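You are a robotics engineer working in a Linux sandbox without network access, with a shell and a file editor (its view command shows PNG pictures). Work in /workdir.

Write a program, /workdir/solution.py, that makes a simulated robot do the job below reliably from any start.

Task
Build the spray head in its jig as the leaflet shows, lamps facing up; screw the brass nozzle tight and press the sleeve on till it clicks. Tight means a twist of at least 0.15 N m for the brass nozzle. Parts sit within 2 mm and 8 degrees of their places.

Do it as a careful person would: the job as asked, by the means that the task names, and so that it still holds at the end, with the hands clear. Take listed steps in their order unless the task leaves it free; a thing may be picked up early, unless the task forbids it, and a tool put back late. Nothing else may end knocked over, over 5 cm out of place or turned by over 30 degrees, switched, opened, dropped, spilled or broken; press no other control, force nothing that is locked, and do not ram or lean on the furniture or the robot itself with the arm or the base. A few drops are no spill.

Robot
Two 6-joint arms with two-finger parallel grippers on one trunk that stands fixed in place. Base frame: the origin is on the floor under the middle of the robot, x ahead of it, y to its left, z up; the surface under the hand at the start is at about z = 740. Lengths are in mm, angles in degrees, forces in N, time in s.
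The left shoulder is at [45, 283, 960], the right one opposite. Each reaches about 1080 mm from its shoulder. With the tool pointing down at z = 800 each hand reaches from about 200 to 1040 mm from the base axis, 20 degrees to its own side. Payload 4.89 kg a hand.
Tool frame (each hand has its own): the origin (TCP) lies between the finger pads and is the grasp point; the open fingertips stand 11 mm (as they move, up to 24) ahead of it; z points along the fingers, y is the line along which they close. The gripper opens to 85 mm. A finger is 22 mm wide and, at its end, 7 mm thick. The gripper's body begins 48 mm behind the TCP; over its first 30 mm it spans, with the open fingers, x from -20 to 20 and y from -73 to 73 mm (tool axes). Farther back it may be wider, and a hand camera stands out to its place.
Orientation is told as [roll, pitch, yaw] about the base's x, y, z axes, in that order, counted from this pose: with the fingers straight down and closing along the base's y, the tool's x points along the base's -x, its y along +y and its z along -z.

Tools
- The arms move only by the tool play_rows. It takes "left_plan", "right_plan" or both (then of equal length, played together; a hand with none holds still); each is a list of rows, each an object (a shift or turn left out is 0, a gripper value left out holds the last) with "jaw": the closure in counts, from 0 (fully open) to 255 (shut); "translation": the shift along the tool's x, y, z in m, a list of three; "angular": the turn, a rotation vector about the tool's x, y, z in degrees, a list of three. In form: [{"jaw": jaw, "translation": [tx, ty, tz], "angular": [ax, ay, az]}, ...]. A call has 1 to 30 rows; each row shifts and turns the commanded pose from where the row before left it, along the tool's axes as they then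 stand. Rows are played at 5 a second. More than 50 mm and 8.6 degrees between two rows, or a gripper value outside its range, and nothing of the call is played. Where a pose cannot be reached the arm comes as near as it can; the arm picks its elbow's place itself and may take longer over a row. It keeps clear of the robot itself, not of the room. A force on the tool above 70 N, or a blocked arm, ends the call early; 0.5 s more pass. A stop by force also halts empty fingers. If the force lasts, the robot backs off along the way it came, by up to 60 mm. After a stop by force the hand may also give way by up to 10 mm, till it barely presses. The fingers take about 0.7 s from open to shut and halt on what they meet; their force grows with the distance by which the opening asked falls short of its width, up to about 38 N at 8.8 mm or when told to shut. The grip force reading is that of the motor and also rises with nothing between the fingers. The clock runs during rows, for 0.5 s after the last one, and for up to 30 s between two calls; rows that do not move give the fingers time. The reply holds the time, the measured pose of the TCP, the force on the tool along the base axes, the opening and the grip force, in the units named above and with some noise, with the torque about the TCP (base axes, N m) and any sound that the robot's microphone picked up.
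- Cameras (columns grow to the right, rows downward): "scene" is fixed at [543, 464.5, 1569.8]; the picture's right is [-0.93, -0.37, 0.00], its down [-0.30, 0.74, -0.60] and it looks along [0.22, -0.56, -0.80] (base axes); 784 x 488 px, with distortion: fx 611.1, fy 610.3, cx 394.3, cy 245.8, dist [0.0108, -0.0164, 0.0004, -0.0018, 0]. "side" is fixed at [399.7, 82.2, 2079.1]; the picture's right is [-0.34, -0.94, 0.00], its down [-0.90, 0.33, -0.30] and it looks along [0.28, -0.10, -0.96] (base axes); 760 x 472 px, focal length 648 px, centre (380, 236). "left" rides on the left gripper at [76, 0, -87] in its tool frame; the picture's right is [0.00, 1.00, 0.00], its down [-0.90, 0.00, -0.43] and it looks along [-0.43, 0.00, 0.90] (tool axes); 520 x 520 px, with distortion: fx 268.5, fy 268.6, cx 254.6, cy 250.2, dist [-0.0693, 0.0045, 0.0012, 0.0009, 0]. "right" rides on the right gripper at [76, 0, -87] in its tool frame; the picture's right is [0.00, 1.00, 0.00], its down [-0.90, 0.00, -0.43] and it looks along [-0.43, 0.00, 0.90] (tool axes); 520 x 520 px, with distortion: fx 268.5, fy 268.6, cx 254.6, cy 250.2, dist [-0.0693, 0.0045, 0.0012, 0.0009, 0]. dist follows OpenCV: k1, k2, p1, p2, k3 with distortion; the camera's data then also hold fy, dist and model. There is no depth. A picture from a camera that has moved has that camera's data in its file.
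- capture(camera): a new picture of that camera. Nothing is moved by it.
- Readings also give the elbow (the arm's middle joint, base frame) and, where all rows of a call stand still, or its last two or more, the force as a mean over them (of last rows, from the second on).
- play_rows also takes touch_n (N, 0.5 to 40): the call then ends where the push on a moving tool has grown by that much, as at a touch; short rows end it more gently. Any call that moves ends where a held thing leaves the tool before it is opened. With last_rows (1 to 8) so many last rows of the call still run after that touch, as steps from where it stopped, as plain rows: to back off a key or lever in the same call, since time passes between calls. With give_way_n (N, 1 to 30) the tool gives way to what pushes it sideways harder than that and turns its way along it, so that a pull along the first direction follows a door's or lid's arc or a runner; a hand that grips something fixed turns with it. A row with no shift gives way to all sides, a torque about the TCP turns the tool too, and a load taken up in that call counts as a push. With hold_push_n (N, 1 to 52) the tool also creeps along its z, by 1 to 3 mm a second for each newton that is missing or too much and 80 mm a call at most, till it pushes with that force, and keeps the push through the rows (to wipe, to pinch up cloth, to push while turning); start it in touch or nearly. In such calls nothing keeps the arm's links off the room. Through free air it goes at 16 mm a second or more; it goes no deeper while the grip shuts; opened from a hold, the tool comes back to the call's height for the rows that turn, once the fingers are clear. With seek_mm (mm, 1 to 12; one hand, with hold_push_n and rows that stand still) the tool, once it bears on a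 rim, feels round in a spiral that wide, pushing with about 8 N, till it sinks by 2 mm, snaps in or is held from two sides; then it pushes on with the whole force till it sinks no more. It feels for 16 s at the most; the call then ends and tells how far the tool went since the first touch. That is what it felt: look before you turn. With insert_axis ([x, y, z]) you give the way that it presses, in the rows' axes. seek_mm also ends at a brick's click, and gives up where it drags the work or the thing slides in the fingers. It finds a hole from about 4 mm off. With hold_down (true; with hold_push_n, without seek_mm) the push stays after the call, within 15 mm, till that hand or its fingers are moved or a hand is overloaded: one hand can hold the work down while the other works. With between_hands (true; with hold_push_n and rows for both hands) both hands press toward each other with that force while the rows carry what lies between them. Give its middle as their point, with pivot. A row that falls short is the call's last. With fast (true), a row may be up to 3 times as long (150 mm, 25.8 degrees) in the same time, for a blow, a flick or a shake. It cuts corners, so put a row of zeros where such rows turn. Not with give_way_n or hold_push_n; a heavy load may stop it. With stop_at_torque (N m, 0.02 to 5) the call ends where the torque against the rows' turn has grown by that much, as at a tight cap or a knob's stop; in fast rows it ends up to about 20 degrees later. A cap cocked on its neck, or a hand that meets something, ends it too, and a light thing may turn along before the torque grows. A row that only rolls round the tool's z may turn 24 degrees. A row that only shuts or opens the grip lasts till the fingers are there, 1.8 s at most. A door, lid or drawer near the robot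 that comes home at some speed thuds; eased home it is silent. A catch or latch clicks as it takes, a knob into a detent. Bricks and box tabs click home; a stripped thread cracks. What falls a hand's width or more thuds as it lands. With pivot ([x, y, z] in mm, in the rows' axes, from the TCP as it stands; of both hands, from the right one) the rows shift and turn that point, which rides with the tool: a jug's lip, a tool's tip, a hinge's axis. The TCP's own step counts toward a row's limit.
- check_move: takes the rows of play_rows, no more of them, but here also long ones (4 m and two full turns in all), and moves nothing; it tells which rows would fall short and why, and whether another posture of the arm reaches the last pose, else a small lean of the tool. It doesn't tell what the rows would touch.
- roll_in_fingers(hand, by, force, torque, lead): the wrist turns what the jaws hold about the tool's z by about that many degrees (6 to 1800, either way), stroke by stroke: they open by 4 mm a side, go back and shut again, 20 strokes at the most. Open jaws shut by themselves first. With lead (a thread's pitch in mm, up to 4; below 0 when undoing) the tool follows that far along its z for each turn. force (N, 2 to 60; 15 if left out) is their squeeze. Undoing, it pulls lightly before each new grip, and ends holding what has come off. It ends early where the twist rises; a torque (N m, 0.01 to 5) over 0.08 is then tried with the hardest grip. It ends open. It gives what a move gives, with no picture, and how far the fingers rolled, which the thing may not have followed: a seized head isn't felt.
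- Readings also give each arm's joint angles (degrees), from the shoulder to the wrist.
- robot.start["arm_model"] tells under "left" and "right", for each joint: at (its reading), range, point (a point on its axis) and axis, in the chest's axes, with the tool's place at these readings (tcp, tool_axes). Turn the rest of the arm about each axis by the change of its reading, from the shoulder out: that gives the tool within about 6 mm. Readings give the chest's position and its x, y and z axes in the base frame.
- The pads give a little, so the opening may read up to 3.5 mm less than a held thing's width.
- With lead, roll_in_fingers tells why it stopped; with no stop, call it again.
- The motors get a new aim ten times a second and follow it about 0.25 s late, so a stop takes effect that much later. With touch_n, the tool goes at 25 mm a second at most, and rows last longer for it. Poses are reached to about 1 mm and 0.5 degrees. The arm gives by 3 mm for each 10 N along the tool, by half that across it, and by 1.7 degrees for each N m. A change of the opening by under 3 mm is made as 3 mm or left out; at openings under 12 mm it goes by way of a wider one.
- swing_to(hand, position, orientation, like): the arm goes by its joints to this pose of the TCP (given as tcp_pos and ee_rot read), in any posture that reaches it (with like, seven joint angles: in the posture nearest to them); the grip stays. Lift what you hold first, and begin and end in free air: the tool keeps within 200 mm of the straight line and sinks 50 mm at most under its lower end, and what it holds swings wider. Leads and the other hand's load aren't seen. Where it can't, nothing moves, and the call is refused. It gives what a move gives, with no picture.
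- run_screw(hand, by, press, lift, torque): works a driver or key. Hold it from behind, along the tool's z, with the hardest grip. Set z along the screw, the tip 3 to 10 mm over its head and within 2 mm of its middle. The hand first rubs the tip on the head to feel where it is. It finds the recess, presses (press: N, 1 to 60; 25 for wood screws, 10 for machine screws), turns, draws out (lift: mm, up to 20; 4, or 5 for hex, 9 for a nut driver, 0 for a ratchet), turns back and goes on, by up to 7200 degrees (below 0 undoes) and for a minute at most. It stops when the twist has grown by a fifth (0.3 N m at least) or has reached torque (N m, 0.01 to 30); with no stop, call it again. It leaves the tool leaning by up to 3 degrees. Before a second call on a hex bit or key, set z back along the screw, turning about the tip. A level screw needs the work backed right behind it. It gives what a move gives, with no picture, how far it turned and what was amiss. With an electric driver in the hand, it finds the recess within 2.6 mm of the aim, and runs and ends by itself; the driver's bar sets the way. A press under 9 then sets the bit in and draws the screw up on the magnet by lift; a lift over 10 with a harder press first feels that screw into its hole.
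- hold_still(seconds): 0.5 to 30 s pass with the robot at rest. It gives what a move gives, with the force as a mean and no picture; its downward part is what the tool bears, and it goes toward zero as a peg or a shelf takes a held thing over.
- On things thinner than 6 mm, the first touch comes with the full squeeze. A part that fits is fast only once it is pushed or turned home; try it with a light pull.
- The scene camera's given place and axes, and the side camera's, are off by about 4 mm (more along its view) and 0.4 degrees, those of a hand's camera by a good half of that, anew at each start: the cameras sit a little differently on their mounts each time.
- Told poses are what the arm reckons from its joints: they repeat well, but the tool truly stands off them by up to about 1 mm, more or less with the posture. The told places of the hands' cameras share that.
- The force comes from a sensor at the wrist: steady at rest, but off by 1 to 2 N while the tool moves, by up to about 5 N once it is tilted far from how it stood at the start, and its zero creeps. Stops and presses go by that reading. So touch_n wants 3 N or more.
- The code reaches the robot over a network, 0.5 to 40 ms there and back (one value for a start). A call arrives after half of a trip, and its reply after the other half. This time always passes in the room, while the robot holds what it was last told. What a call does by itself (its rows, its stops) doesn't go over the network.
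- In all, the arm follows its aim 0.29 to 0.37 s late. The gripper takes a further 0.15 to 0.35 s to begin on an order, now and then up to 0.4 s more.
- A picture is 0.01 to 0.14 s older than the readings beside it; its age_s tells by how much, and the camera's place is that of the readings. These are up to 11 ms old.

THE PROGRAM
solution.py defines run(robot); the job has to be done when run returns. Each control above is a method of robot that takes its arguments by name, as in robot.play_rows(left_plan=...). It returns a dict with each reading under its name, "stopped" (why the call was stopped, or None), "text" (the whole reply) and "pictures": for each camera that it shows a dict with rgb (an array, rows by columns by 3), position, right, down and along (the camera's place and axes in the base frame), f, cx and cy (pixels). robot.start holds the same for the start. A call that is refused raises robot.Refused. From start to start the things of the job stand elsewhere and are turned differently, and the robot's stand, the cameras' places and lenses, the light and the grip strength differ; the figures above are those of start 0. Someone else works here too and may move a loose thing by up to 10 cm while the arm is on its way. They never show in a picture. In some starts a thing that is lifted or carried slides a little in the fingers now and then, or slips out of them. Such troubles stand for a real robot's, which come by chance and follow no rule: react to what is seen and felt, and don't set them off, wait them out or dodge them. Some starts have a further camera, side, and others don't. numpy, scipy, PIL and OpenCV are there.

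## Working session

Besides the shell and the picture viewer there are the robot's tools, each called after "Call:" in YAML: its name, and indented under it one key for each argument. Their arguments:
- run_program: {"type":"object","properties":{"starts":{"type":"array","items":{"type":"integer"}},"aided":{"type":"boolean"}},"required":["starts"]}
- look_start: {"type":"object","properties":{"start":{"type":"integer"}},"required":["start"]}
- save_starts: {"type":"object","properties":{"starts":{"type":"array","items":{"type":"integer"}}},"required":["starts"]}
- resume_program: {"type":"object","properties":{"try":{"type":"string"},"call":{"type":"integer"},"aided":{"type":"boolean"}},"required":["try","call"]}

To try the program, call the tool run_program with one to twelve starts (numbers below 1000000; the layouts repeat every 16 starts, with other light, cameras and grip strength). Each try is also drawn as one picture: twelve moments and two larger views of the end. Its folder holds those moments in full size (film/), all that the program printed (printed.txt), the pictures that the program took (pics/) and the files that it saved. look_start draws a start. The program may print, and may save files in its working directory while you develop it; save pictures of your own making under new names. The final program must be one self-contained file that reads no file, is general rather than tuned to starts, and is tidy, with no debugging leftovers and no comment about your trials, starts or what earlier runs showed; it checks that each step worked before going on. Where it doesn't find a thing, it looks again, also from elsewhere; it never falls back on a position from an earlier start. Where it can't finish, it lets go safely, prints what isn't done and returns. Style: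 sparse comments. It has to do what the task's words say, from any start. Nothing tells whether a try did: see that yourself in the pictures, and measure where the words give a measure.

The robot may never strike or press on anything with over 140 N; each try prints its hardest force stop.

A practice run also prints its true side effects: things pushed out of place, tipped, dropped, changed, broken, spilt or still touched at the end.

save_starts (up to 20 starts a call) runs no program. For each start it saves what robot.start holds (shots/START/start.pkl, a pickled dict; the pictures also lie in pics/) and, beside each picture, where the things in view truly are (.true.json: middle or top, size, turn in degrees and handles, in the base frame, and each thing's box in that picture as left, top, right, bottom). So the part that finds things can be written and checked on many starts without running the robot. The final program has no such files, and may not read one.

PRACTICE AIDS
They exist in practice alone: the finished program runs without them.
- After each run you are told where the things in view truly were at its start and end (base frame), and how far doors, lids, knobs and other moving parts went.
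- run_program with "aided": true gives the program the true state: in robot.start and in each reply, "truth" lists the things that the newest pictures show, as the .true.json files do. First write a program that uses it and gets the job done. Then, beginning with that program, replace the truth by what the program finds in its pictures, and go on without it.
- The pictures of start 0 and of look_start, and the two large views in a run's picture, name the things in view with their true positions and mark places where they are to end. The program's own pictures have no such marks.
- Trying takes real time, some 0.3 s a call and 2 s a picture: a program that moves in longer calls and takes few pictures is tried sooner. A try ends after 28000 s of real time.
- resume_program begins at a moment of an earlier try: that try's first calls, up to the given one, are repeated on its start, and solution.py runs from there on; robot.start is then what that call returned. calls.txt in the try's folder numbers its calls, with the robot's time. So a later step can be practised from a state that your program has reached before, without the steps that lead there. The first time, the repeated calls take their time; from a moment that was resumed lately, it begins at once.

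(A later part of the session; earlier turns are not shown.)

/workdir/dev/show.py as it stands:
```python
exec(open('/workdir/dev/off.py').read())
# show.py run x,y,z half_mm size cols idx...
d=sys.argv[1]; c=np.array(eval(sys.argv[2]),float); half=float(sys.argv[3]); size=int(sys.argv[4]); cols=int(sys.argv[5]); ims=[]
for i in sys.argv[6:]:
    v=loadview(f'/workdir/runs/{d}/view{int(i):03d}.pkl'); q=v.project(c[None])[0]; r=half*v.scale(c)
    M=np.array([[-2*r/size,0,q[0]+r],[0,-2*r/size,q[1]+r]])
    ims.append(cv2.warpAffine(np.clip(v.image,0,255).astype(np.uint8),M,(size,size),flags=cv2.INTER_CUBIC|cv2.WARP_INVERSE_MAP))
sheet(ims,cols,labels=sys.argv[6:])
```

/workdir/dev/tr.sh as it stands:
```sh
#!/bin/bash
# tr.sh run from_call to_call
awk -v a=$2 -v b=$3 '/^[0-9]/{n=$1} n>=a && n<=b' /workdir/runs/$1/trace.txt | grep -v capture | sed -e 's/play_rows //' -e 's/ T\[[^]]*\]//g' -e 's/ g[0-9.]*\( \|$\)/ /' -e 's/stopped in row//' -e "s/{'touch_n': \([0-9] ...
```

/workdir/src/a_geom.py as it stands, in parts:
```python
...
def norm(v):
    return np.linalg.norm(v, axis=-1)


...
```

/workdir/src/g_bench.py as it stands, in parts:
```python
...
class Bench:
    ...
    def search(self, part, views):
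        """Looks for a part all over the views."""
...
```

View /tmp/b.png

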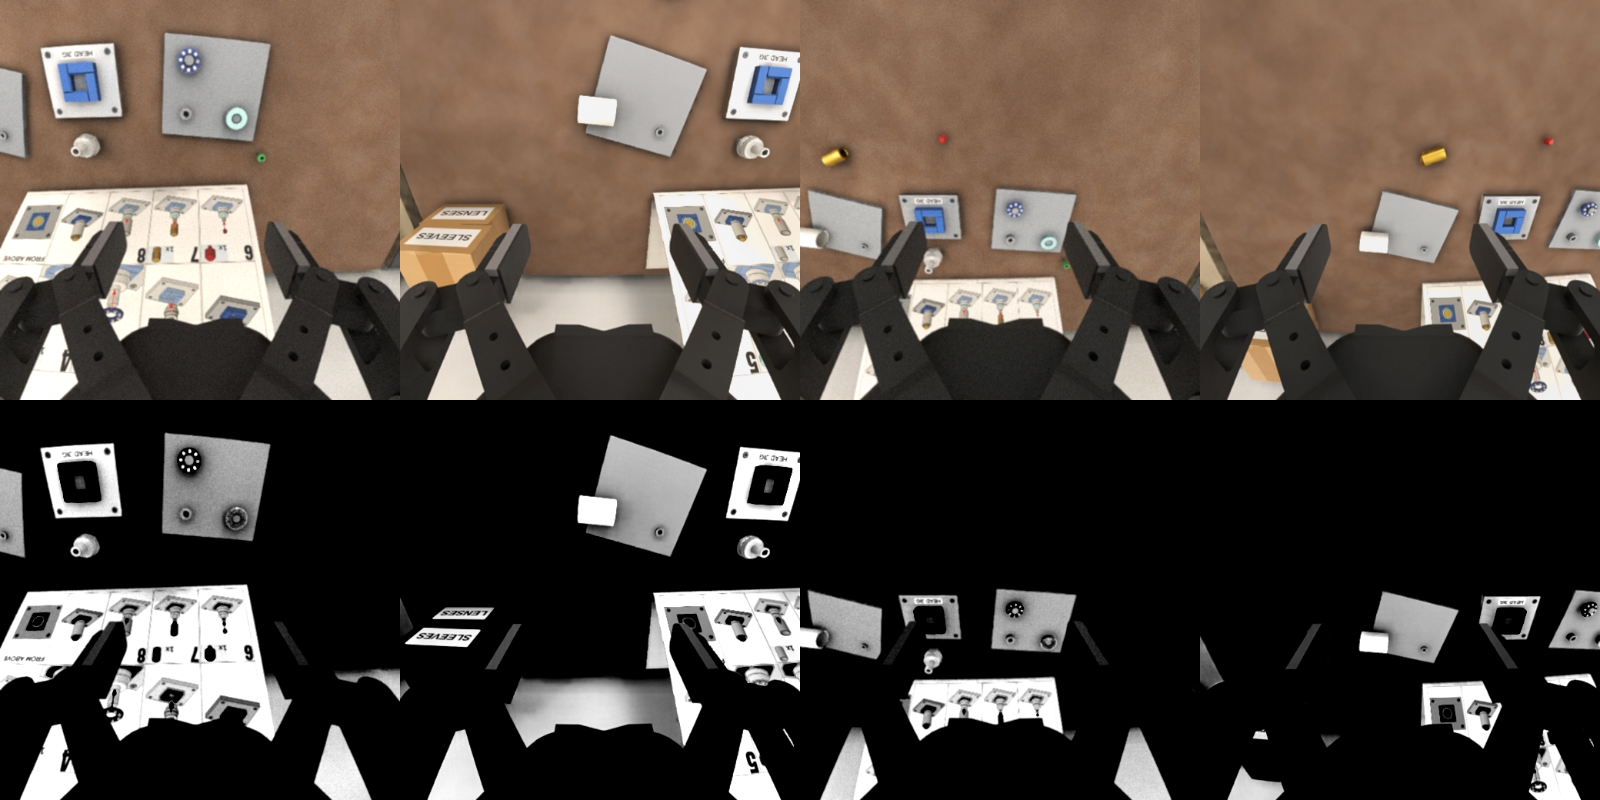

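```bash
cd /workdir && dev/tr.sh 013_start20 12 75 200 | grep -v sight | head -70
```

```text
12 t58.6 l n2 [926.6,162.0,854.5] [0.2,-20.2,-11.8] F[-0.8,0.2,-1.1] o85.2 
14 t60.2 l n4 [901.6,45.1,855.0] [0.1,-20.1,-11.8] F[-0.4,1.1,-1.5] o85.2 
 # inspect head body left 0.03 0.08 at [944. 96. 773.] ax [ 0.23 -0.16 0.96] err [ 66.8 -51.8 4.9] -11.83
 # search head body [(0.55,0.98),(0.29,0.41),(0.14,0.38),(0.24,0.55)] at [878. 148. 770.] ax [-0.01 0. 1. ] err [1.2 0.4 2.1]
16 t73.4 l n5 [902.3,46.0,999.9] [0.0,-20.1,-11.8] F[0.1,0.9,-1.1] o85.2 
17 t76.3 l n11 [699.9,400.2,1000.1] [0.0,0.0,0.2] F[0.1,-0.1,0.6] o85.2 | r n11 [700.5,-399.8,1000.0] [0.0,0.1,0.0] F[-0.3,-0.6,-0.4] o85.2 g0.0
20 t78.8 l n8 [718.9,129.6,1000.2] [0.0,0.0,0.1] F[0.5,0.7,0.4] o85.2 | r n8 [719.5,-130.3,999.7] [-0.1,0.1,-0.1] F[-0.4,-0.3,-0.4] o85.2 g0.1
23 t81.1 l n7 [881.4,329.3,1029.4] [-0.2,0.1,-0.4] F[0.8,0.2,0.1] o85.2 | r n7 [881.2,-329.8,1030.3] [0.0,0.1,0.0] F[-0.3,-0.6,-0.6] o85.2 g0.1
26 t84.2 l n11 [450.1,298.6,999.4] [0.2,0.1,0.1] F[0.7,0.0,0.0] o85.2 | r n11 [449.7,-301.0,997.5] [0.1,-0.2,0.0] F[0.3,-0.4,-0.3] o85.2 g0.0
 # search head body [(0.17,0.44),(0.18,0.43),(0.46,0.94),(0.11,0.4),(0.09,0.26)] at [879. 148. 770.] ax [-0. 0. 1.] err [ 1.6 -0.3 1.9]
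 # search lamp ring [(0.25,0.68)] at [759. 210. 761.] ax [-0.17 0.02 0.99] err [ 1.2 -0.9 0.7]
 # search lens ring [(0.57,0.94)] at [800. 308. 758.] ax [-0.02 0.02 1. ] err [ 2.1 -0.5 1.7]
 # search strainer [(0.34,0.78),(0.34,0.77)] at [937. 148. 755.] ax [-0.04 0.01 1. ] err [ 2.7 -1.4 2.5]
 # search swirl core [(0.58,1.0)] at [ 756. -131. 759.] ax [-0.04 0.04 1. ] err [ 0.4 -0.8 1.7]
 # search brass nozzle [(0.43,0.95)] at [ 883. -162. 762.] ax [-0.38 0.93 -0.05] err [ 0.1 -0.5 2.6]
 # search head sleeve [(0.56,0.97),(0.58,0.98),(0.22,0.44),(0.15,0.31),(0.14,0.27)] at [711. 8. 760.] ax [-0.39 0.92 -0.01] err [ 0.5 -0.4 1.3]
29 t115.7 r n4 [470.5,-400.2,979.8] [0.2,-0.1,0.0] F[-0.3,0.4,-0.2] o85.2 
30 t118.9 l n12 [868.6,210.2,856.2] [0.1,-19.9,-9.3] F[-0.7,0.9,-0.5] o85.2 
32 t120.5 l n4 [849.4,92.1,855.4] [0.0,-20.0,-9.8] F[0.1,0.6,-1.3] o85.2 
 # inspect head body left 0.58 0.97 at [878. 148. 770.] ax [-0.02 0. 1. ] err [0.9 0.1 2.5] -9.47
 # grip 1.94
34 t129.4 l n4 [876.4,148.5,836.8] [-0.2,-1.2,-9.3] F[0.5,-0.1,0.0] o30.0 
 # pregrasp left 1.94 35 0.52 0.94 [0.1 0.24 0. ] at [878. 148. 770.] ax [-0.02 0. 1. ] err [1. 0.3 2.5]
36 t132.1 t6 l n9 [877.5,148.6,802.2] [-0.1,-1.2,-9.3] F[0.6,0.2,0.3] o30.0 
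37 t133.5 l n2 [877.5,148.6,802.2] [-0.1,-1.2,-9.3] F[0.4,0.5,0.8] o13.7 
 # gripped 13.7 35.9 -0.31
38 t135.0 l n4 [877.5,148.3,831.6] [-0.1,-1.2,-9.3] F[0.5,0.7,-0.8] o13.7 
39 t136.9 l n6 [834.1,44.2,840.7] [-0.1,0.0,-20.1] F[0.3,-0.1,0.2] o13.7 
40 t138.0 t8 l n2 [834.2,44.2,838.7] [-0.1,0.0,-20.1] F[0.3,0.8,-0.1] o13.7 
41 t141.6 r n14 [804.7,-19.2,809.7] [-0.4,-34.8,65.3] F[-2.1,-2.3,-0.9] o85.2 
42 t142.7 t8 r n2 [805.3,-20.0,806.5] [0.1,-35.1,65.0] F[-1.9,-2.3,-1.2] o85.2 
 # held 0.44 0.96 171 off [ 0.29 0.38 -2.55] [ 1.8 0.11 90.62] rel [-0.81 0.5 24.62] [ 0.02 -0.01]
45 t146.2 t5 l n5 [833.8,44.6,828.5] [-0.5,-1.6,-20.6] F[0.9,0.5,0.3] o13.7 
 # lowered 14 14.24 -0.1 False
 # held 0.49 0.96 169 off [ 0.26 0.15 -0.07] [-0.24 -0.2 90.67] rel [ 0.43 0.04 14.18] [-0.01 -0. ]
48 t150.3 t5 l n12 [833.6,45.3,823.4] [-0.9,-1.3,-21.4] F[0.4,0.5,1.2] o13.7 STOP 8 (left hand): touch EXTRA {'stopped in row 8 (left hand)': "the force on the tool changed by as much as was asked; th
 # lowered -1.5 9.07 0.9 True
 # CAUGHT head body
49 t151.5 l n3 [834.2,44.6,829.3] [-0.9,-1.4,-21.4] F[0.4,0.4,0.1] o13.7 
 # held 0.49 0.96 170 off [-0.19 0.13 -0.07] [ 0.18 0.63 89.5 ] rel [ 0.54 -0.5 14.9 ] [0. 0.]
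52 t155.6 t5 l n12 [833.5,44.4,823.7] [-0.4,-1.6,-20.9] F[0.4,0.6,1.0] o13.7 STOP 8 (left hand): touch EXTRA {'stopped in row 8 (left hand)': "the force on the tool changed by as much as was asked; th
 # lowered -1.5 9.31 0.9 True
 # CAUGHT head body
53 t156.8 l n3 [833.6,44.3,829.3] [-0.5,-1.6,-20.9] F[0.8,-0.1,-0.5] o13.7 
 # held 0.49 0.94 171 off [0.05 0.1 0.17] [-0.25 -0.27 89.77] rel [ 0.4 -0.26 15.08] [-0. -0.]
56 t161.0 t5 l n12 [833.4,44.5,823.5] [-0.5,-1.6,-20.4] F[0.8,0.4,0.1] o13.7 STOP 8 (left hand): touch EXTRA {'stopped in row 8 (left hand)': "the force on the tool changed by as much as was asked; th
 # lowered -1.5 9.28 0.6 True
 # CAUGHT head body
57 t162.3 l n3 [833.3,44.6,829.2] [-0.5,-1.6,-20.4] F[0.7,0.4,-0.6] o13.7 
 # held 0.48 0.96 170 off [ 0.1 -0.13 -0.17] [-0.33 -0.2 90.33] rel [ 0.2 0.03 14.81] [-0. -0.]
60 t166.4 t5 l n12 [833.8,45.3,823.2] [-0.9,-1.3,-20.9] F[0.2,0.0,-0.4] o13.7 STOP 8 (left hand): touch EXTRA {'stopped in row 8 (left hand)': "the force on the tool changed by as much as was asked; t
 # lowered -1.5 8.8 0.2 True
 # CAUGHT head body
61 t167.6 l n3 [833.7,44.9,829.4] [-0.9,-1.4,-20.9] F[0.5,0.4,-0.2] o13.7 
 # held 0.49 0.95 169 off [ 0.15 0.29 -0.12] [0.09 0.08 0.25] rel [ 0.19 0.43 14.89] [0. 0.]
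64 t171.7 t5 l n12 [834.0,44.9,823.7] [-0.9,-1.4,-21.4] F[0.4,0.9,0.7] o13.7 STOP 8 (left hand): touch EXTRA {'stopped in row 8 (left hand)': "the force on the tool changed by as much as was asked; th
 # lowered -1.5 9.19 0.9 True
 # CAUGHT head body
65 t172.9 l n3 [833.2,44.2,829.6] [-0.9,-1.3,-21.4] F[0.3,0.3,-0.2] o13.7 
 # held 0.49 0.95 172 off [ 0.09 -0.39 0.1 ] [ 0.29 -0.01 89.58] rel [-0.23 -0.56 15.18] [0. 0.]
68 t177.0 t5 l n12 [833.5,44.5,823.4] [-0.5,-1.6,-20.9] F[-0.1,0.5,0.8] o13.7 STOP 8 (left hand): touch EXTRA {'stopped in row 8 (left hand)': "the force on the tool changed by as much as was asked; t
 # lowered -1.5 9.0 1.0 True
 # CAUGHT head body
69 t178.2 l n3 [833.5,44.5,829.3] [-0.5,-1.6,-21.0] F[0.1,-0.1,0.0] o13.7 
 # held 0.49 0.95 171 off [-0.01 0.27 -0.22] [-0.41 -0.49 90.25] rel [ 0.39 0.06 14.68] [-0.01 -0.01]
72 t183.4 t5 l n12 [833.0,45.4,814.3] [-0.8,-1.3,-20.9] F[0.3,0.9,0.4] o13.7 
 # lowered -1.5 -0.33 0.4 False
73 t184.8 l n2 [833.3,44.7,813.9] [-0.8,-1.3,-20.9] F[0.5,-0.1,-0.3] o25.7 
74 t186.5 l n5 [832.1,46.0,868.8] [-0.8,-1.3,-20.9] F[0.4,-0.3,-0.3] o25.7 
```

```bash
cd /workdir && dev/tr.sh 013_start16 14 50 200 | grep  "held\|lowered\|CAUGHT\|on work"; dev/tr.sh 013_start23 14 50 200 | grep  "held\|lowered\|CAUGHT\|on work"; echo; grep -n "inspect\|search" runs/013_start25/trace.txt | sed -n 8,30p | cut -c1-200; echo; grep -B14 -A6 "not seen in the fingers" runs/013_start27/trace.txt | grep -v capture| cut -c1-210
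```

```text
 # held 0.46 0.96 171 off [ 0.88 -0.41 -1.83] [-1.37 0.25 -1.21] rel [-0.38 -2.23 25.41] [0.01 0.03]
 # lowered 14 13.52 0.3 False
 # held 0.56 0.98 161 off [-0.8 0.16 0.91] [0.52 0.44 0.77] rel [-0.8 0.46 14.43] [ 0.01 -0.01]
 # lowered -1.5 8.92 -0.3 True
 # CAUGHT head body
 # held 0.56 0.97 161 off [ 0.13 0.01 -0.1 ] [ 0.06 0.24 90.01] rel [-0.14 0.13 14.92] [0. 0.]
 # lowered -1.5 8.52 0.7 True
 # CAUGHT head body
 # held 0.55 0.98 161 off [-0.4 -0.23 0.12] [-0.21 0.03 0.19] rel [ 0.99 0.19 14.64] [-0. 0.]
 # lowered -1.5 9.14 1.1 True
 # CAUGHT head body
 # held 0.54 0.96 163 off [-0.26 0.08 0.05] [ 0.06 -0.03 0.57] rel [ 0.83 0.53 15.19] [ 0. -0.]
 # lowered -1.5 0.19 1.1 True
 # on work head body 0.53 0.95 271 [-0.16 -0.22 0.06] [-0. 0.01] [752.0,808.0] 0 91.0
 # held 0.41 0.96 171 off [ 1.43 -0.05 -1.69] [1.02 0.69 1.15] rel [ 0.62 1.41 25.57] [ 0.01 -0.02]
 # lowered 14 13.99 0.1 False
 # held 0.48 0.98 167 off [ 0.14 0.45 -0.22] [-0.08 -0.01 89.95] rel [ 0.07 0.58 13.77] [-0. 0.]
 # lowered -1.5 9.16 1.5 True
 # CAUGHT head body
 # held 0.48 0.96 168 off [-0.11 -0.11 0.01] [-0.33 0.03 90.4 ] rel [ 0.3 -0.14 14.67] [-0.01 0. ]
 # lowered -1.5 0.06 2.6 False
 # on work head body 0.49 0.97 270 [-0.36 0.3 -0.16] [-0. -0.01] [752.0,808.0] 0 179.0
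 # held 0.47 0.86 189 off [ 0.99 -0.3 -1.06] [ 0.91 -1.39 -0.26] rel [ 0.72 -0. 71.5 ] [-0.02 -0.02]
 # lowered 60 60.89 0.1 False

20:   # inspect head body left 0.24 0.45 at [649.  69. 769.] ax [-0.02  0.01  1.  ] err [ 46.5 -56.7   1.2] -19.63
21:   # search head body [(0.23, 0.42), (0.15, 0.46), (0.24, 0.45), (0.09, 0.36), (0.22, 0.58)] at [867. 198. 759.] ax [-0.87  0.35  0.35] err [263.5  71.9  -8.6]
26:   # inspect head body left 0.09 0.27 at [862. 205. 769.] ax [-0.17  0.98  0.13] err [259.   78.7   1.2] -6.18
27:   # search head body [(0.21, 0.54), (0.13, 0.52), (0.24, 0.69), (0.13, 0.51), (0.13, 0.22)] at [ 965. -100.  761.] ax [ 0.4   0.86 -0.3 ] err [ 361.5 -226.4   -6.7]
41:   # search head body [(0.33, 0.61), (0.35, 0.91), (0.16, 0.42), (0.12, 0.44), (0.1, 0.27)] at [603. 126. 769.] ax [-0.01  0.    1.  ] err [-0.4 -0.2  0.9]
42:   # search lamp ring [(0.15, 0.54)] at [814. 115. 756.] ax [0.06 0.28 0.96] err [-1.3 -1.3 -3.7]
43:   # search lens ring [(0.41, 0.82)] at [865. 210. 758.] ax [-0.15  0.01  0.99] err [-1.3  1.   2.2]
44:   # search strainer [(0.32, 0.79), (0.32, 0.8)] at [711. 145. 754.] ax [-0.05 -0.02  1.  ] err [-0.4  0.5  2.1]
45:   # search swirl core [(0.39, 0.91)] at [ 581. -133.  750.] ax [0.02 0.01 1.  ] err [-0.3 -0.1  0.7]
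46:   # search brass nozzle [(0.35, 0.76), (0.35, 0.75), (0.03, 0.09)] at [ 893. -114.  753.] ax [ 0.58 -0.82 -0.01] err [0.3 0.7 2.1]
47:   # search head sleeve [(0.48, 0.93), (0.21, 0.48), (0.22, 0.5), (0.18, 0.31), (0.19, 0.38)] at [878. -22. 761.] ax [0.7  0.71 0.03] err [-0.7 -0.4  2.2]
53:   # inspect head body left 0.47 0.9 at [603. 127. 768.] ax [-0.  0.  1.] err [-0.1  0.6 -0.1] -15.93
93:   # search lamp ring [(0.17, 0.56)] at [815. 115. 754.] ax [0.05 0.35 0.94] err [-0.2 -0.9 -6.4]
94:   # search lens ring [(0.42, 0.94)] at [865. 210. 754.] ax [-0.19 -0.01  0.98] err [-0.5  0.6 -1.8]
95:   # search strainer [(0.29, 0.75), (0.28, 0.75)] at [709. 143. 756.] ax [0.09 0.12 0.99] err [-1.9 -0.8  3.9]
96:   # search swirl core [(0.4, 0.95)] at [ 580. -133.  749.] ax [0.02 0.08 1.  ] err [-0.6 -0.5 -0. ]
97:   # search brass nozzle [(0.39, 0.82)] at [ 893. -114.  753.] ax [ 0.56 -0.83 -0.05] err [0.3 0.9 1.9]
98:   # search head sleeve [(0.46, 0.93), (0.23, 0.37), (0.24, 0.39), (0.31, 0.49), (0.16, 0.37)] at [879. -22. 759.] ax [ 0.69  0.72 -0.01] err [-0.5  0.3 -0.3]
105:   # inspect lamp ring left 0.38 0.81 at [814. 117. 760.] ax [ 0.02 -0.    1.  ] err [-0.5  1.  -0.1] -12.53
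153:   # inspect lens ring left 0.51 0.9 at [866. 210. 755.] ax [-0.01  0.    1.  ] err [-0.5  0.9 -0.8] -5.39
190:   # inspect strainer left 0.28 0.82 at [711. 145. 752.] ax [-0.01 -0.    1.  ] err [-0.1  0.8 -0.1] -12.15
227:   # inspect swirl core right 0.45 0.99 at [ 582. -133.  750.] ax [-0.05 -0.02  1.  ] err [ 1.2 -0.1  0.7] 15.79
264:   # inspect brass nozzle right 0.34 0.83 at [ 894. -115.  753.] ax [ 0.53 -0.85  0.03] err [ 1.2 -0.4  1.6] 11.47

176 t430.6 play_rows {'touch_n': 8} r n4 [717.6, -192.3, 798.5] [0.1, 38.5, -1.2] F[0.7, -0.2, -1.0] T[0.03, 0.13, -0.06] o53.2 g0.1
   # pregrasp right 3.05 35 0.63 0.99 [-0.41 -0.04  0.  ] at [ 676. -191.  760.] ax [ 1.   -0.02 -0.01] err [ 0.8 -0.1  0.6]
178 t433.3 play_rows {'touch_n': 6} r n9 [695.0, -191.3, 770.9] [0.1, 38.4, -1.2] F[1.0, -0.5, -1.2] T[0.06, 0.19, -0.08] o53.2 g0.1
179 t435.4 play_rows  r n2 [694.9, -191.3, 770.9] [-0.2, 38.2, -1.3] F[0.6, -0.2, -1.1] T[0.02, 0.13, -0.06] o37.5 g34.5
   # gripped 37.5 34.5 0.12
180 t436.9 play_rows  r n4 [694.8, -191.6, 800.8] [-0.2, 38.2, -1.3] F[0.7, -0.3, -1.8] T[0.02, 0.17, -0.08] o37.5 g34.3
181 t441.4 play_rows  r n18 [822.5, -58.5, 900.8] [-0.5, -52.3, 16.6] F[-1.7, 0.8, 1.2] T[-0.14, -0.01, -0.16] o37.2 g34.0
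182 t445.1 play_rows  l n14 [805.8, 16.5, 842.6] [0.1, -34.9, -68.7] F[1.9, 1.0, 1.6] T[0.01, 0.23, -0.15] o85.2 g0.1
   #   sight 69 0.59 1.0 50 [-0.56 -0.2   1.84]
   #   sight 70 0.45 0.94 54 [-1.7  -0.2   1.68]
   #   held 0.18 0.68 94 off [ 2.15 -0.05 -1.27] [-1.69  1.89  2.23] rel [  0.73  -0.51 102.6 ] [0.03 0.03]
   # TROUBLE the head sleeve is not seen in the fingers
   # set down head sleeve 37.85 37.85 [ 560. -130.  740.]
185 t450.5 play_rows  l n14 [471.1, 401.3, 980.0] [-0.3, 0.0, -0.1] F[0.7, -0.3, 0.4] T[0.06, 0.09, 0.01] o85.2 g0.1
186 t455.7 play_rows  r n22 [554.3, -111.8, 826.3] [0.0, 38.0, 106.8] F[-2.1, 0.1, -0.4] T[0.0, -0.28, 0.1] o37.2 g34.1
187 t458.0 play_rows {'touch_n': 8} r n8 [554.3, -111.9, 795.0] [0.1, 38.0, 106.8] F[-2.4, 0.2, -0.2] T[0.0, -0.31, 0.14] o37.2 g34.3
188 t460.7 play_rows {'touch_n': 4} r n10 [554.3, -111.8, 771.3] [0.4, 37.6, 107.0] F[-2.0, 0.1, 0.3] T[-0.07, -0.3, 0.13] o37.2 g34.2 STOP stopped in row 10 (right hand): touch EXTRA {'stopped in row 10 (right
189 t462.2 play_rows  r n2 [554.3, -111.8, 771.3] [0.4, 37.6, 107.0] F[-2.2, 0.1, -0.1] T[0.0, -0.28, 0.13] o50.5 g0.1
```

```bash
cd /workdir && python3 dev/show.py 013_start27 "(833,-55,850)" 75 420 4 69 70 $(grep -B3 "held" runs/013_start27/trace.txt | grep sight | tail -2 | awk '{print $3}'); grep "held" runs/013_start27/trace.txt | tail -3; for d in runs/01[23]_*; do echo $d $(grep "  held" $d/trace.txt | tail -2 | awk '{print $3"/"$4}'); done
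cp solution.py /tmp/sol_dev.py
cat > solution.py <<'E'
def run(robot):
    print(robot.start["text"][:300])
    r = robot.play_rows(left_plan=[{}]*3, hold_push_n=8, seek_mm=2)
    print(r["text"]); print(r["stopped"])
E
```

```text
   #   held 0.18 0.68 94 off [ 2.15 -0.05 -1.27] [-1.69  1.89  2.23] rel [  0.73  -0.51 102.6 ] [0.03 0.03]
   #   held 0.28 0.63 112 off [1.6  0.48 0.63] [ 0.01  0.14 -0.01] rel [  2.3    1.18 103.89] [-0.  0.]
   #   held 0.38 0.74 159 off [ 0.31  0.12 -0.57] [ 0.09 -0.74  0.02] rel [-0.28  0.18 48.62] [-0.01  0.  ]
runs/012_start10 0.21/0.62 0.4/0.81
runs/012_start12 0.33/0.76 0.35/0.77
runs/012_start13 0.2/0.67 0.34/0.77
runs/012_start15 0.23/0.87 0.32/0.83
runs/013_start16 0.41/0.8 0.47/0.79
runs/013_start17 0.43/0.83 0.43/0.85
runs/013_start19 0.29/0.8 0.48/0.82
runs/013_start20 0.38/0.82 0.38/0.78
runs/013_start21 0.38/0.76 0.32/0.78
runs/013_start22 0.31/0.83 0.38/0.81
runs/013_start23 0.32/0.68 0.38/0.84
runs/013_start25 0.29/0.8 0.36/0.91
runs/013_start27 0.28/0.63 0.38/0.74
runs/013_start30 0.28/0.65 0.35/0.72
```

View /tmp/b.png

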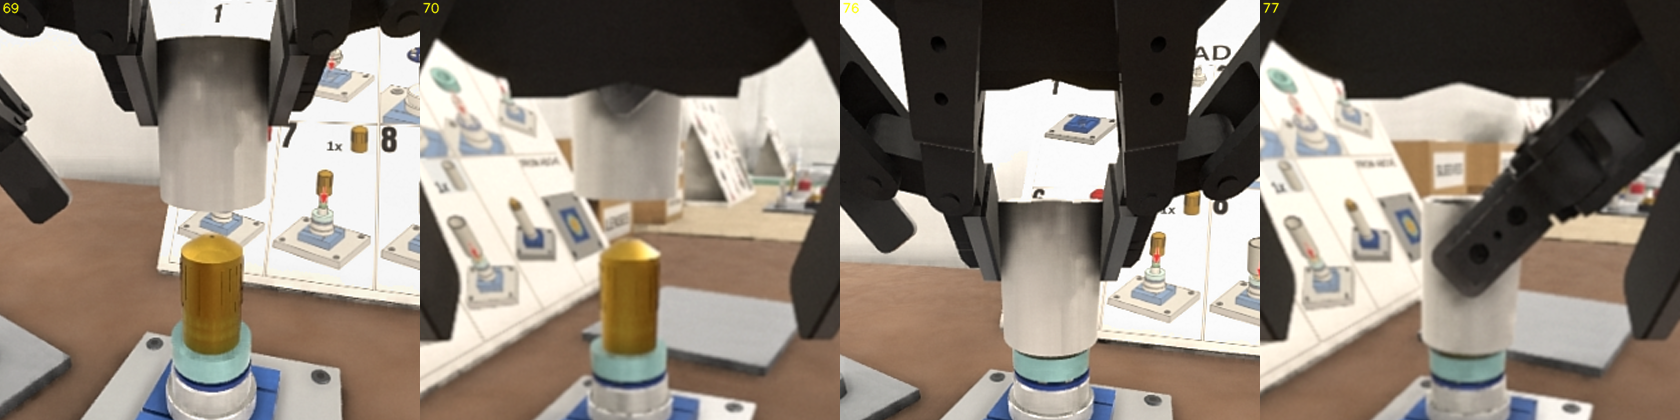

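Call:
resume_program:
  try: "013_start20"
  call: 48
  aided: true

```text
start 20: the program ran to its end; ended at 153 s after 1 calls; force stops 0; side effects: head body is still touched; picture: runs/014_start20/film.png
truly, at the start (base frame, mm): head body middle [933.0, 100.0, 768.0], turned -85.0 degrees; lamp ring middle [758.0, 211.0, 760.0], turned -70.0 degrees; lens ring middle [798.0, 309.0, 756.0], turned -70.0 degrees; strainer middle [934.0, 149.0, 752.0], turned 97.0 degrees; swirl core middle [756.0, -130.0, 757.0], turned 105.0 degrees; brass nozzle middle [883.0, -162.0, 759.0], turned 125.0 degrees; head sleeve middle [711.0, 8.0, 759.0], turned -157.0 degrees; kitting board middle [816.0, -151.0, 747.0], turned -75.0 degrees; kitting board middle [779.0, 259.0, 752.0], turned -70.0 degrees
truly, at the end (base frame, mm): head body middle [833.0, 45.0, 780.0], turned -90.0 degrees; lamp ring middle [758.0, 211.0, 760.0], turned -70.0 degrees; lens ring middle [798.0, 309.0, 756.0], turned -70.0 degrees; strainer middle [934.0, 149.0, 752.0], turned 97.0 degrees; swirl core middle [756.0, -130.0, 757.0], turned 105.0 degrees; brass nozzle middle [883.0, -162.0, 759.0], turned 125.0 degrees; head sleeve middle [711.0, 8.0, 759.0], turned -157.0 degrees; kitting board middle [816.0, -151.0, 747.0], turned -75.0 degrees; kitting board middle [779.0, 259.0, 752.0], turned -70.0 degrees; leaflet middle [1096.0, -9.0, 873.0], turned -97.0 degrees
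t: 150.3
left_tcp_pos: [833.5, 45.0, 823.5]
left_ee_rot: [-0.9, -1.3, -21.4]
left_contact_force: [0.4, 0.5, 1.2]
left_wrist_torque: [0.06, 0.1, 0.0]
left_opening: 13.7
left_grip_force: 36.2
left_joint angles: [16.6, 59.8, 0.0, 46.6, 107.7, 89.0, -4.8]
left_elbow: [410.1, 307.9, 1174.0]
right_tcp_pos
t: 153.5
left_tcp_pos: [833.6, 44.6, 814.2]
left_ee_rot: [-0.1, -1.0, -20.3]
left_contact_force: [1.1, 0.3, 1.4]
left_mean force: [-1.15, 1.49, 5.27]
left_wrist_torque: [0.0, 0.13, -0.01]
left_opening: 13.7
left_grip_force: 36.3
left_joint angles: [16.9, 60.6, 0.0, 46.3, 107.9, 89.8, -3.4]
left_elbow: [412.0, 306.0, 1169.2]
right_tcp_pos: [805.4, -20.2, 806.6]
right_ee_rot: [0.1, -35.1, 65.0]
right_contact_force: [-1.9, -2.0, -1.2]
right_mean force: [-1.91, -2.17, -0.93]
right_wrist_torque: [0.31, -0.27, -0.12]
right_opening: 85.2
right_grip_force: 0.1
right_joint angles: [11.3, 52.3, 0.0, 78.0, 152.8, 62.3, -48.2]
right_elbow: [388.2, -347.1, 1220.0]
left joints allow a turn about the tool's z of: [170.0, -170.0]
the left tool went since the first touch: [0.0, -0.4, -9.3]
chest position: [0.0, 0.1, 960.0]
chest axes: [[1.0, 0.0, 0.0], [0.0, 1.0, 0.0], [0.0, 0.0, 1.0]]
stopped in row 3 (left hand): it sank and bears again, or is held from two sides; the commanded pose is now the measured one
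stopped in row 3 (left hand): it sank and bears again, or is held from two sides; the commanded pose is now the measured one
```

```bash
cd /workdir && cp /tmp/sol_dev.py solution.py && cat runs/01[0123]_*/trace.txt | grep "# inspect" | python3 -c "
import sys,re,collections,numpy as np
D=collections.defaultdict(list)
for l in sys.stdin:
    m=re.search(r'inspect (.*) (left|right) ([\d.]+) ([\d.]+) .*err \[(.*?)\]',l)
    if m:
        e=np.linalg.norm(np.array(m[5].split(),float)); D[m[1],e<8].append((float(m[3]),float(m[4])))
for k,v in sorted(D.items()):
    v=sorted(v,key=lambda t:t[1]); print(k,len(v), v[:7] if k[1] else v[-9:])
"; cat runs/01[0123]_*/trace.txt | grep "# pregrasp" | awk '{print $6,$7}' | sort -k2 -n | head -12 | tr '\n' ';'; echo; grep -B12 "thud" runs/013_start22/trace.txt | grep -v capture | cut -c1-200; grep -A4 "snap" runs/013_start22/trace.txt | cut -c1-260
```

```text
('brass nozzle', np.True_) 18 [(0.29, 0.71), (0.34, 0.83), (0.35, 0.86), (0.32, 0.87), (0.33, 0.89), (0.41, 0.9), (0.42, 0.9)]
('head body', np.False_) 5 [(0.03, 0.08), (0.05, 0.11), (0.09, 0.27), (0.24, 0.45), (0.29, 0.49)]
('head body', np.True_) 22 [(0.44, 0.86), (0.53, 0.88), (0.48, 0.9), (0.53, 0.9), (0.47, 0.9), (0.51, 0.91), (0.53, 0.91)]
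('head sleeve', np.False_) 24 [(0.55, 0.61), (0.44, 0.65), (0.58, 0.66), (0.59, 0.67), (0.45, 0.67), (0.58, 0.69), (0.69, 0.86), (0.65, 0.86), (0.7, 0.88)]
('head sleeve', np.True_) 18 [(0.58, 0.88), (0.5, 0.9), (0.66, 0.91), (0.61, 0.93), (0.67, 0.93), (0.49, 0.94), (0.5, 0.95)]
('lamp ring', np.False_) 1 [(0.01, 0.04)]
('lamp ring', np.True_) 48 [(0.26, 0.6), (0.26, 0.63), (0.28, 0.64), (0.28, 0.64), (0.26, 0.65), (0.28, 0.66), (0.29, 0.66)]
('lens ring', np.True_) 18 [(0.21, 0.53), (0.39, 0.7), (0.52, 0.88), (0.51, 0.88), (0.56, 0.89), (0.54, 0.89), (0.56, 0.9)]
('strainer', np.True_) 17 [(0.3, 0.66), (0.36, 0.8), (0.33, 0.81), (0.37, 0.81), (0.28, 0.82), (0.36, 0.83), (0.38, 0.83)]
('swirl core', np.False_) 1 [(0.0, 0.0)]
('swirl core', np.True_) 18 [(0.46, 0.95), (0.46, 0.95), (0.46, 0.99), (0.45, 0.99), (0.49, 1.0), (0.54, 1.0), (0.58, 1.0)]
0.0 0.0;0.06 0.13;0.05 0.15;0.06 0.16;0.06 0.17;0.23 0.64;0.26 0.66;0.26 0.66;0.28 0.69;0.39 0.69;0.28 0.7;0.3 0.7;
159 t401.2 play_rows  r n4 [779.1, -475.0, 854.6] [0.3, -20.2, -10.2] F[0.2, 0.2, 0.2] T[-0.03, 0.02, -0.04] o85.2 g0.1
   # inspect head sleeve right 0.61 0.93 at [ 809. -420.  760.] ax [-0.96  0.29 -0.  ] err [-1.3  1.1  0.9] -10.29
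   # grip 20.33
161 t410.3 play_rows  r n26 [752.8, -423.1, 829.2] [-32.1, 40.4, 140.5] F[-0.1, 0.5, 0.7] T[-0.03, -0.05, -0.09] o53.2 g0.1
162 t412.3 play_rows {'touch_n': 8} r n7 [752.7, -423.0, 802.3] [-32.1, 40.4, 141.0] F[-0.1, 0.7, 0.8] T[-0.05, -0.03, -0.12] o53.2 g0.1
   # pregrasp right 20.33 45 0.63 0.95 [-1.43 -1.41  0.  ] at [ 807. -421.  760.] ax [-0.96  0.29 -0.  ] err [-2.7 -0.3  0.9]
164 t415.4 play_rows {'touch_n': 6} r n11 [786.2, -420.9, 773.9] [-32.1, 40.4, 141.0] F[-0.3, 0.8, 0.7] T[-0.07, -0.08, -0.14] o53.2 g0.1
165 t417.4 play_rows  r n2 [786.1, -420.8, 774.0] [-32.2, 40.4, 140.9] F[0.1, 0.8, 3.3] T[-0.05, -0.04, -0.13] o37.6 g43.3
   # gripped 37.6 43.3 0.06
166 t418.8 play_rows  r n4 [785.5, -420.8, 803.5] [-32.1, 40.4, 141.0] F[0.1, 0.8, 0.0] T[-0.06, -0.09, -0.16] o37.6 g43.1
167 t421.3 play_rows  r n21 [780.3, -321.4, 896.0] [-47.5, 8.1, 104.9] F[0.4, 0.5, 0.7] T[-0.05, 0.0, -0.09] o21.6 g2.1 STOP stopped in row 8 (right hand): the held thing left the tool EXTRA {'heard':
203 t504.1 play_rows {'hold_push_n': 32} r n10 [783.5, -104.2, 848.4] [0.1, -0.6, 14.0] F[-4.3, -1.9, 32.4] T[-0.05, 0.24, 0.05] o32.4 g10.2 EXTRA {'heard': 'snap'}
204 t506.3 play_rows  r n4 [784.0, -103.5, 848.8] [-0.2, -0.2, 14.1] F[0.8, -0.2, 2.8] T[0.01, 0.1, -0.01] o30.8 g0.0 STOP stopped in row 3 (right hand): the held thing left the tool EXTRA {'stopped in row 3 (right hand)': 'the held thing left the tool; the co
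205 t507.7 play_rows  r n2 [784.1, -103.5, 848.1] [-0.1, -0.2, 14.1] F[0.5, -0.4, 0.4] T[0.07, 0.04, 0.0] o49.6 g0.0
206 t509.1 play_rows  r n4 [784.3, -103.7, 893.0] [-0.1, -0.2, 14.1] F[0.7, -0.4, 0.5] T[0.06, 0.07, -0.02] o49.6 g0.1
207 t512.0 play_rows  r n11 [470.3, -399.8, 978.9] [0.2, -0.2, -0.3] F[0.7, -0.1, 0.2] T[0.01, 0.08, -0.02] o85.2 g0.1
```

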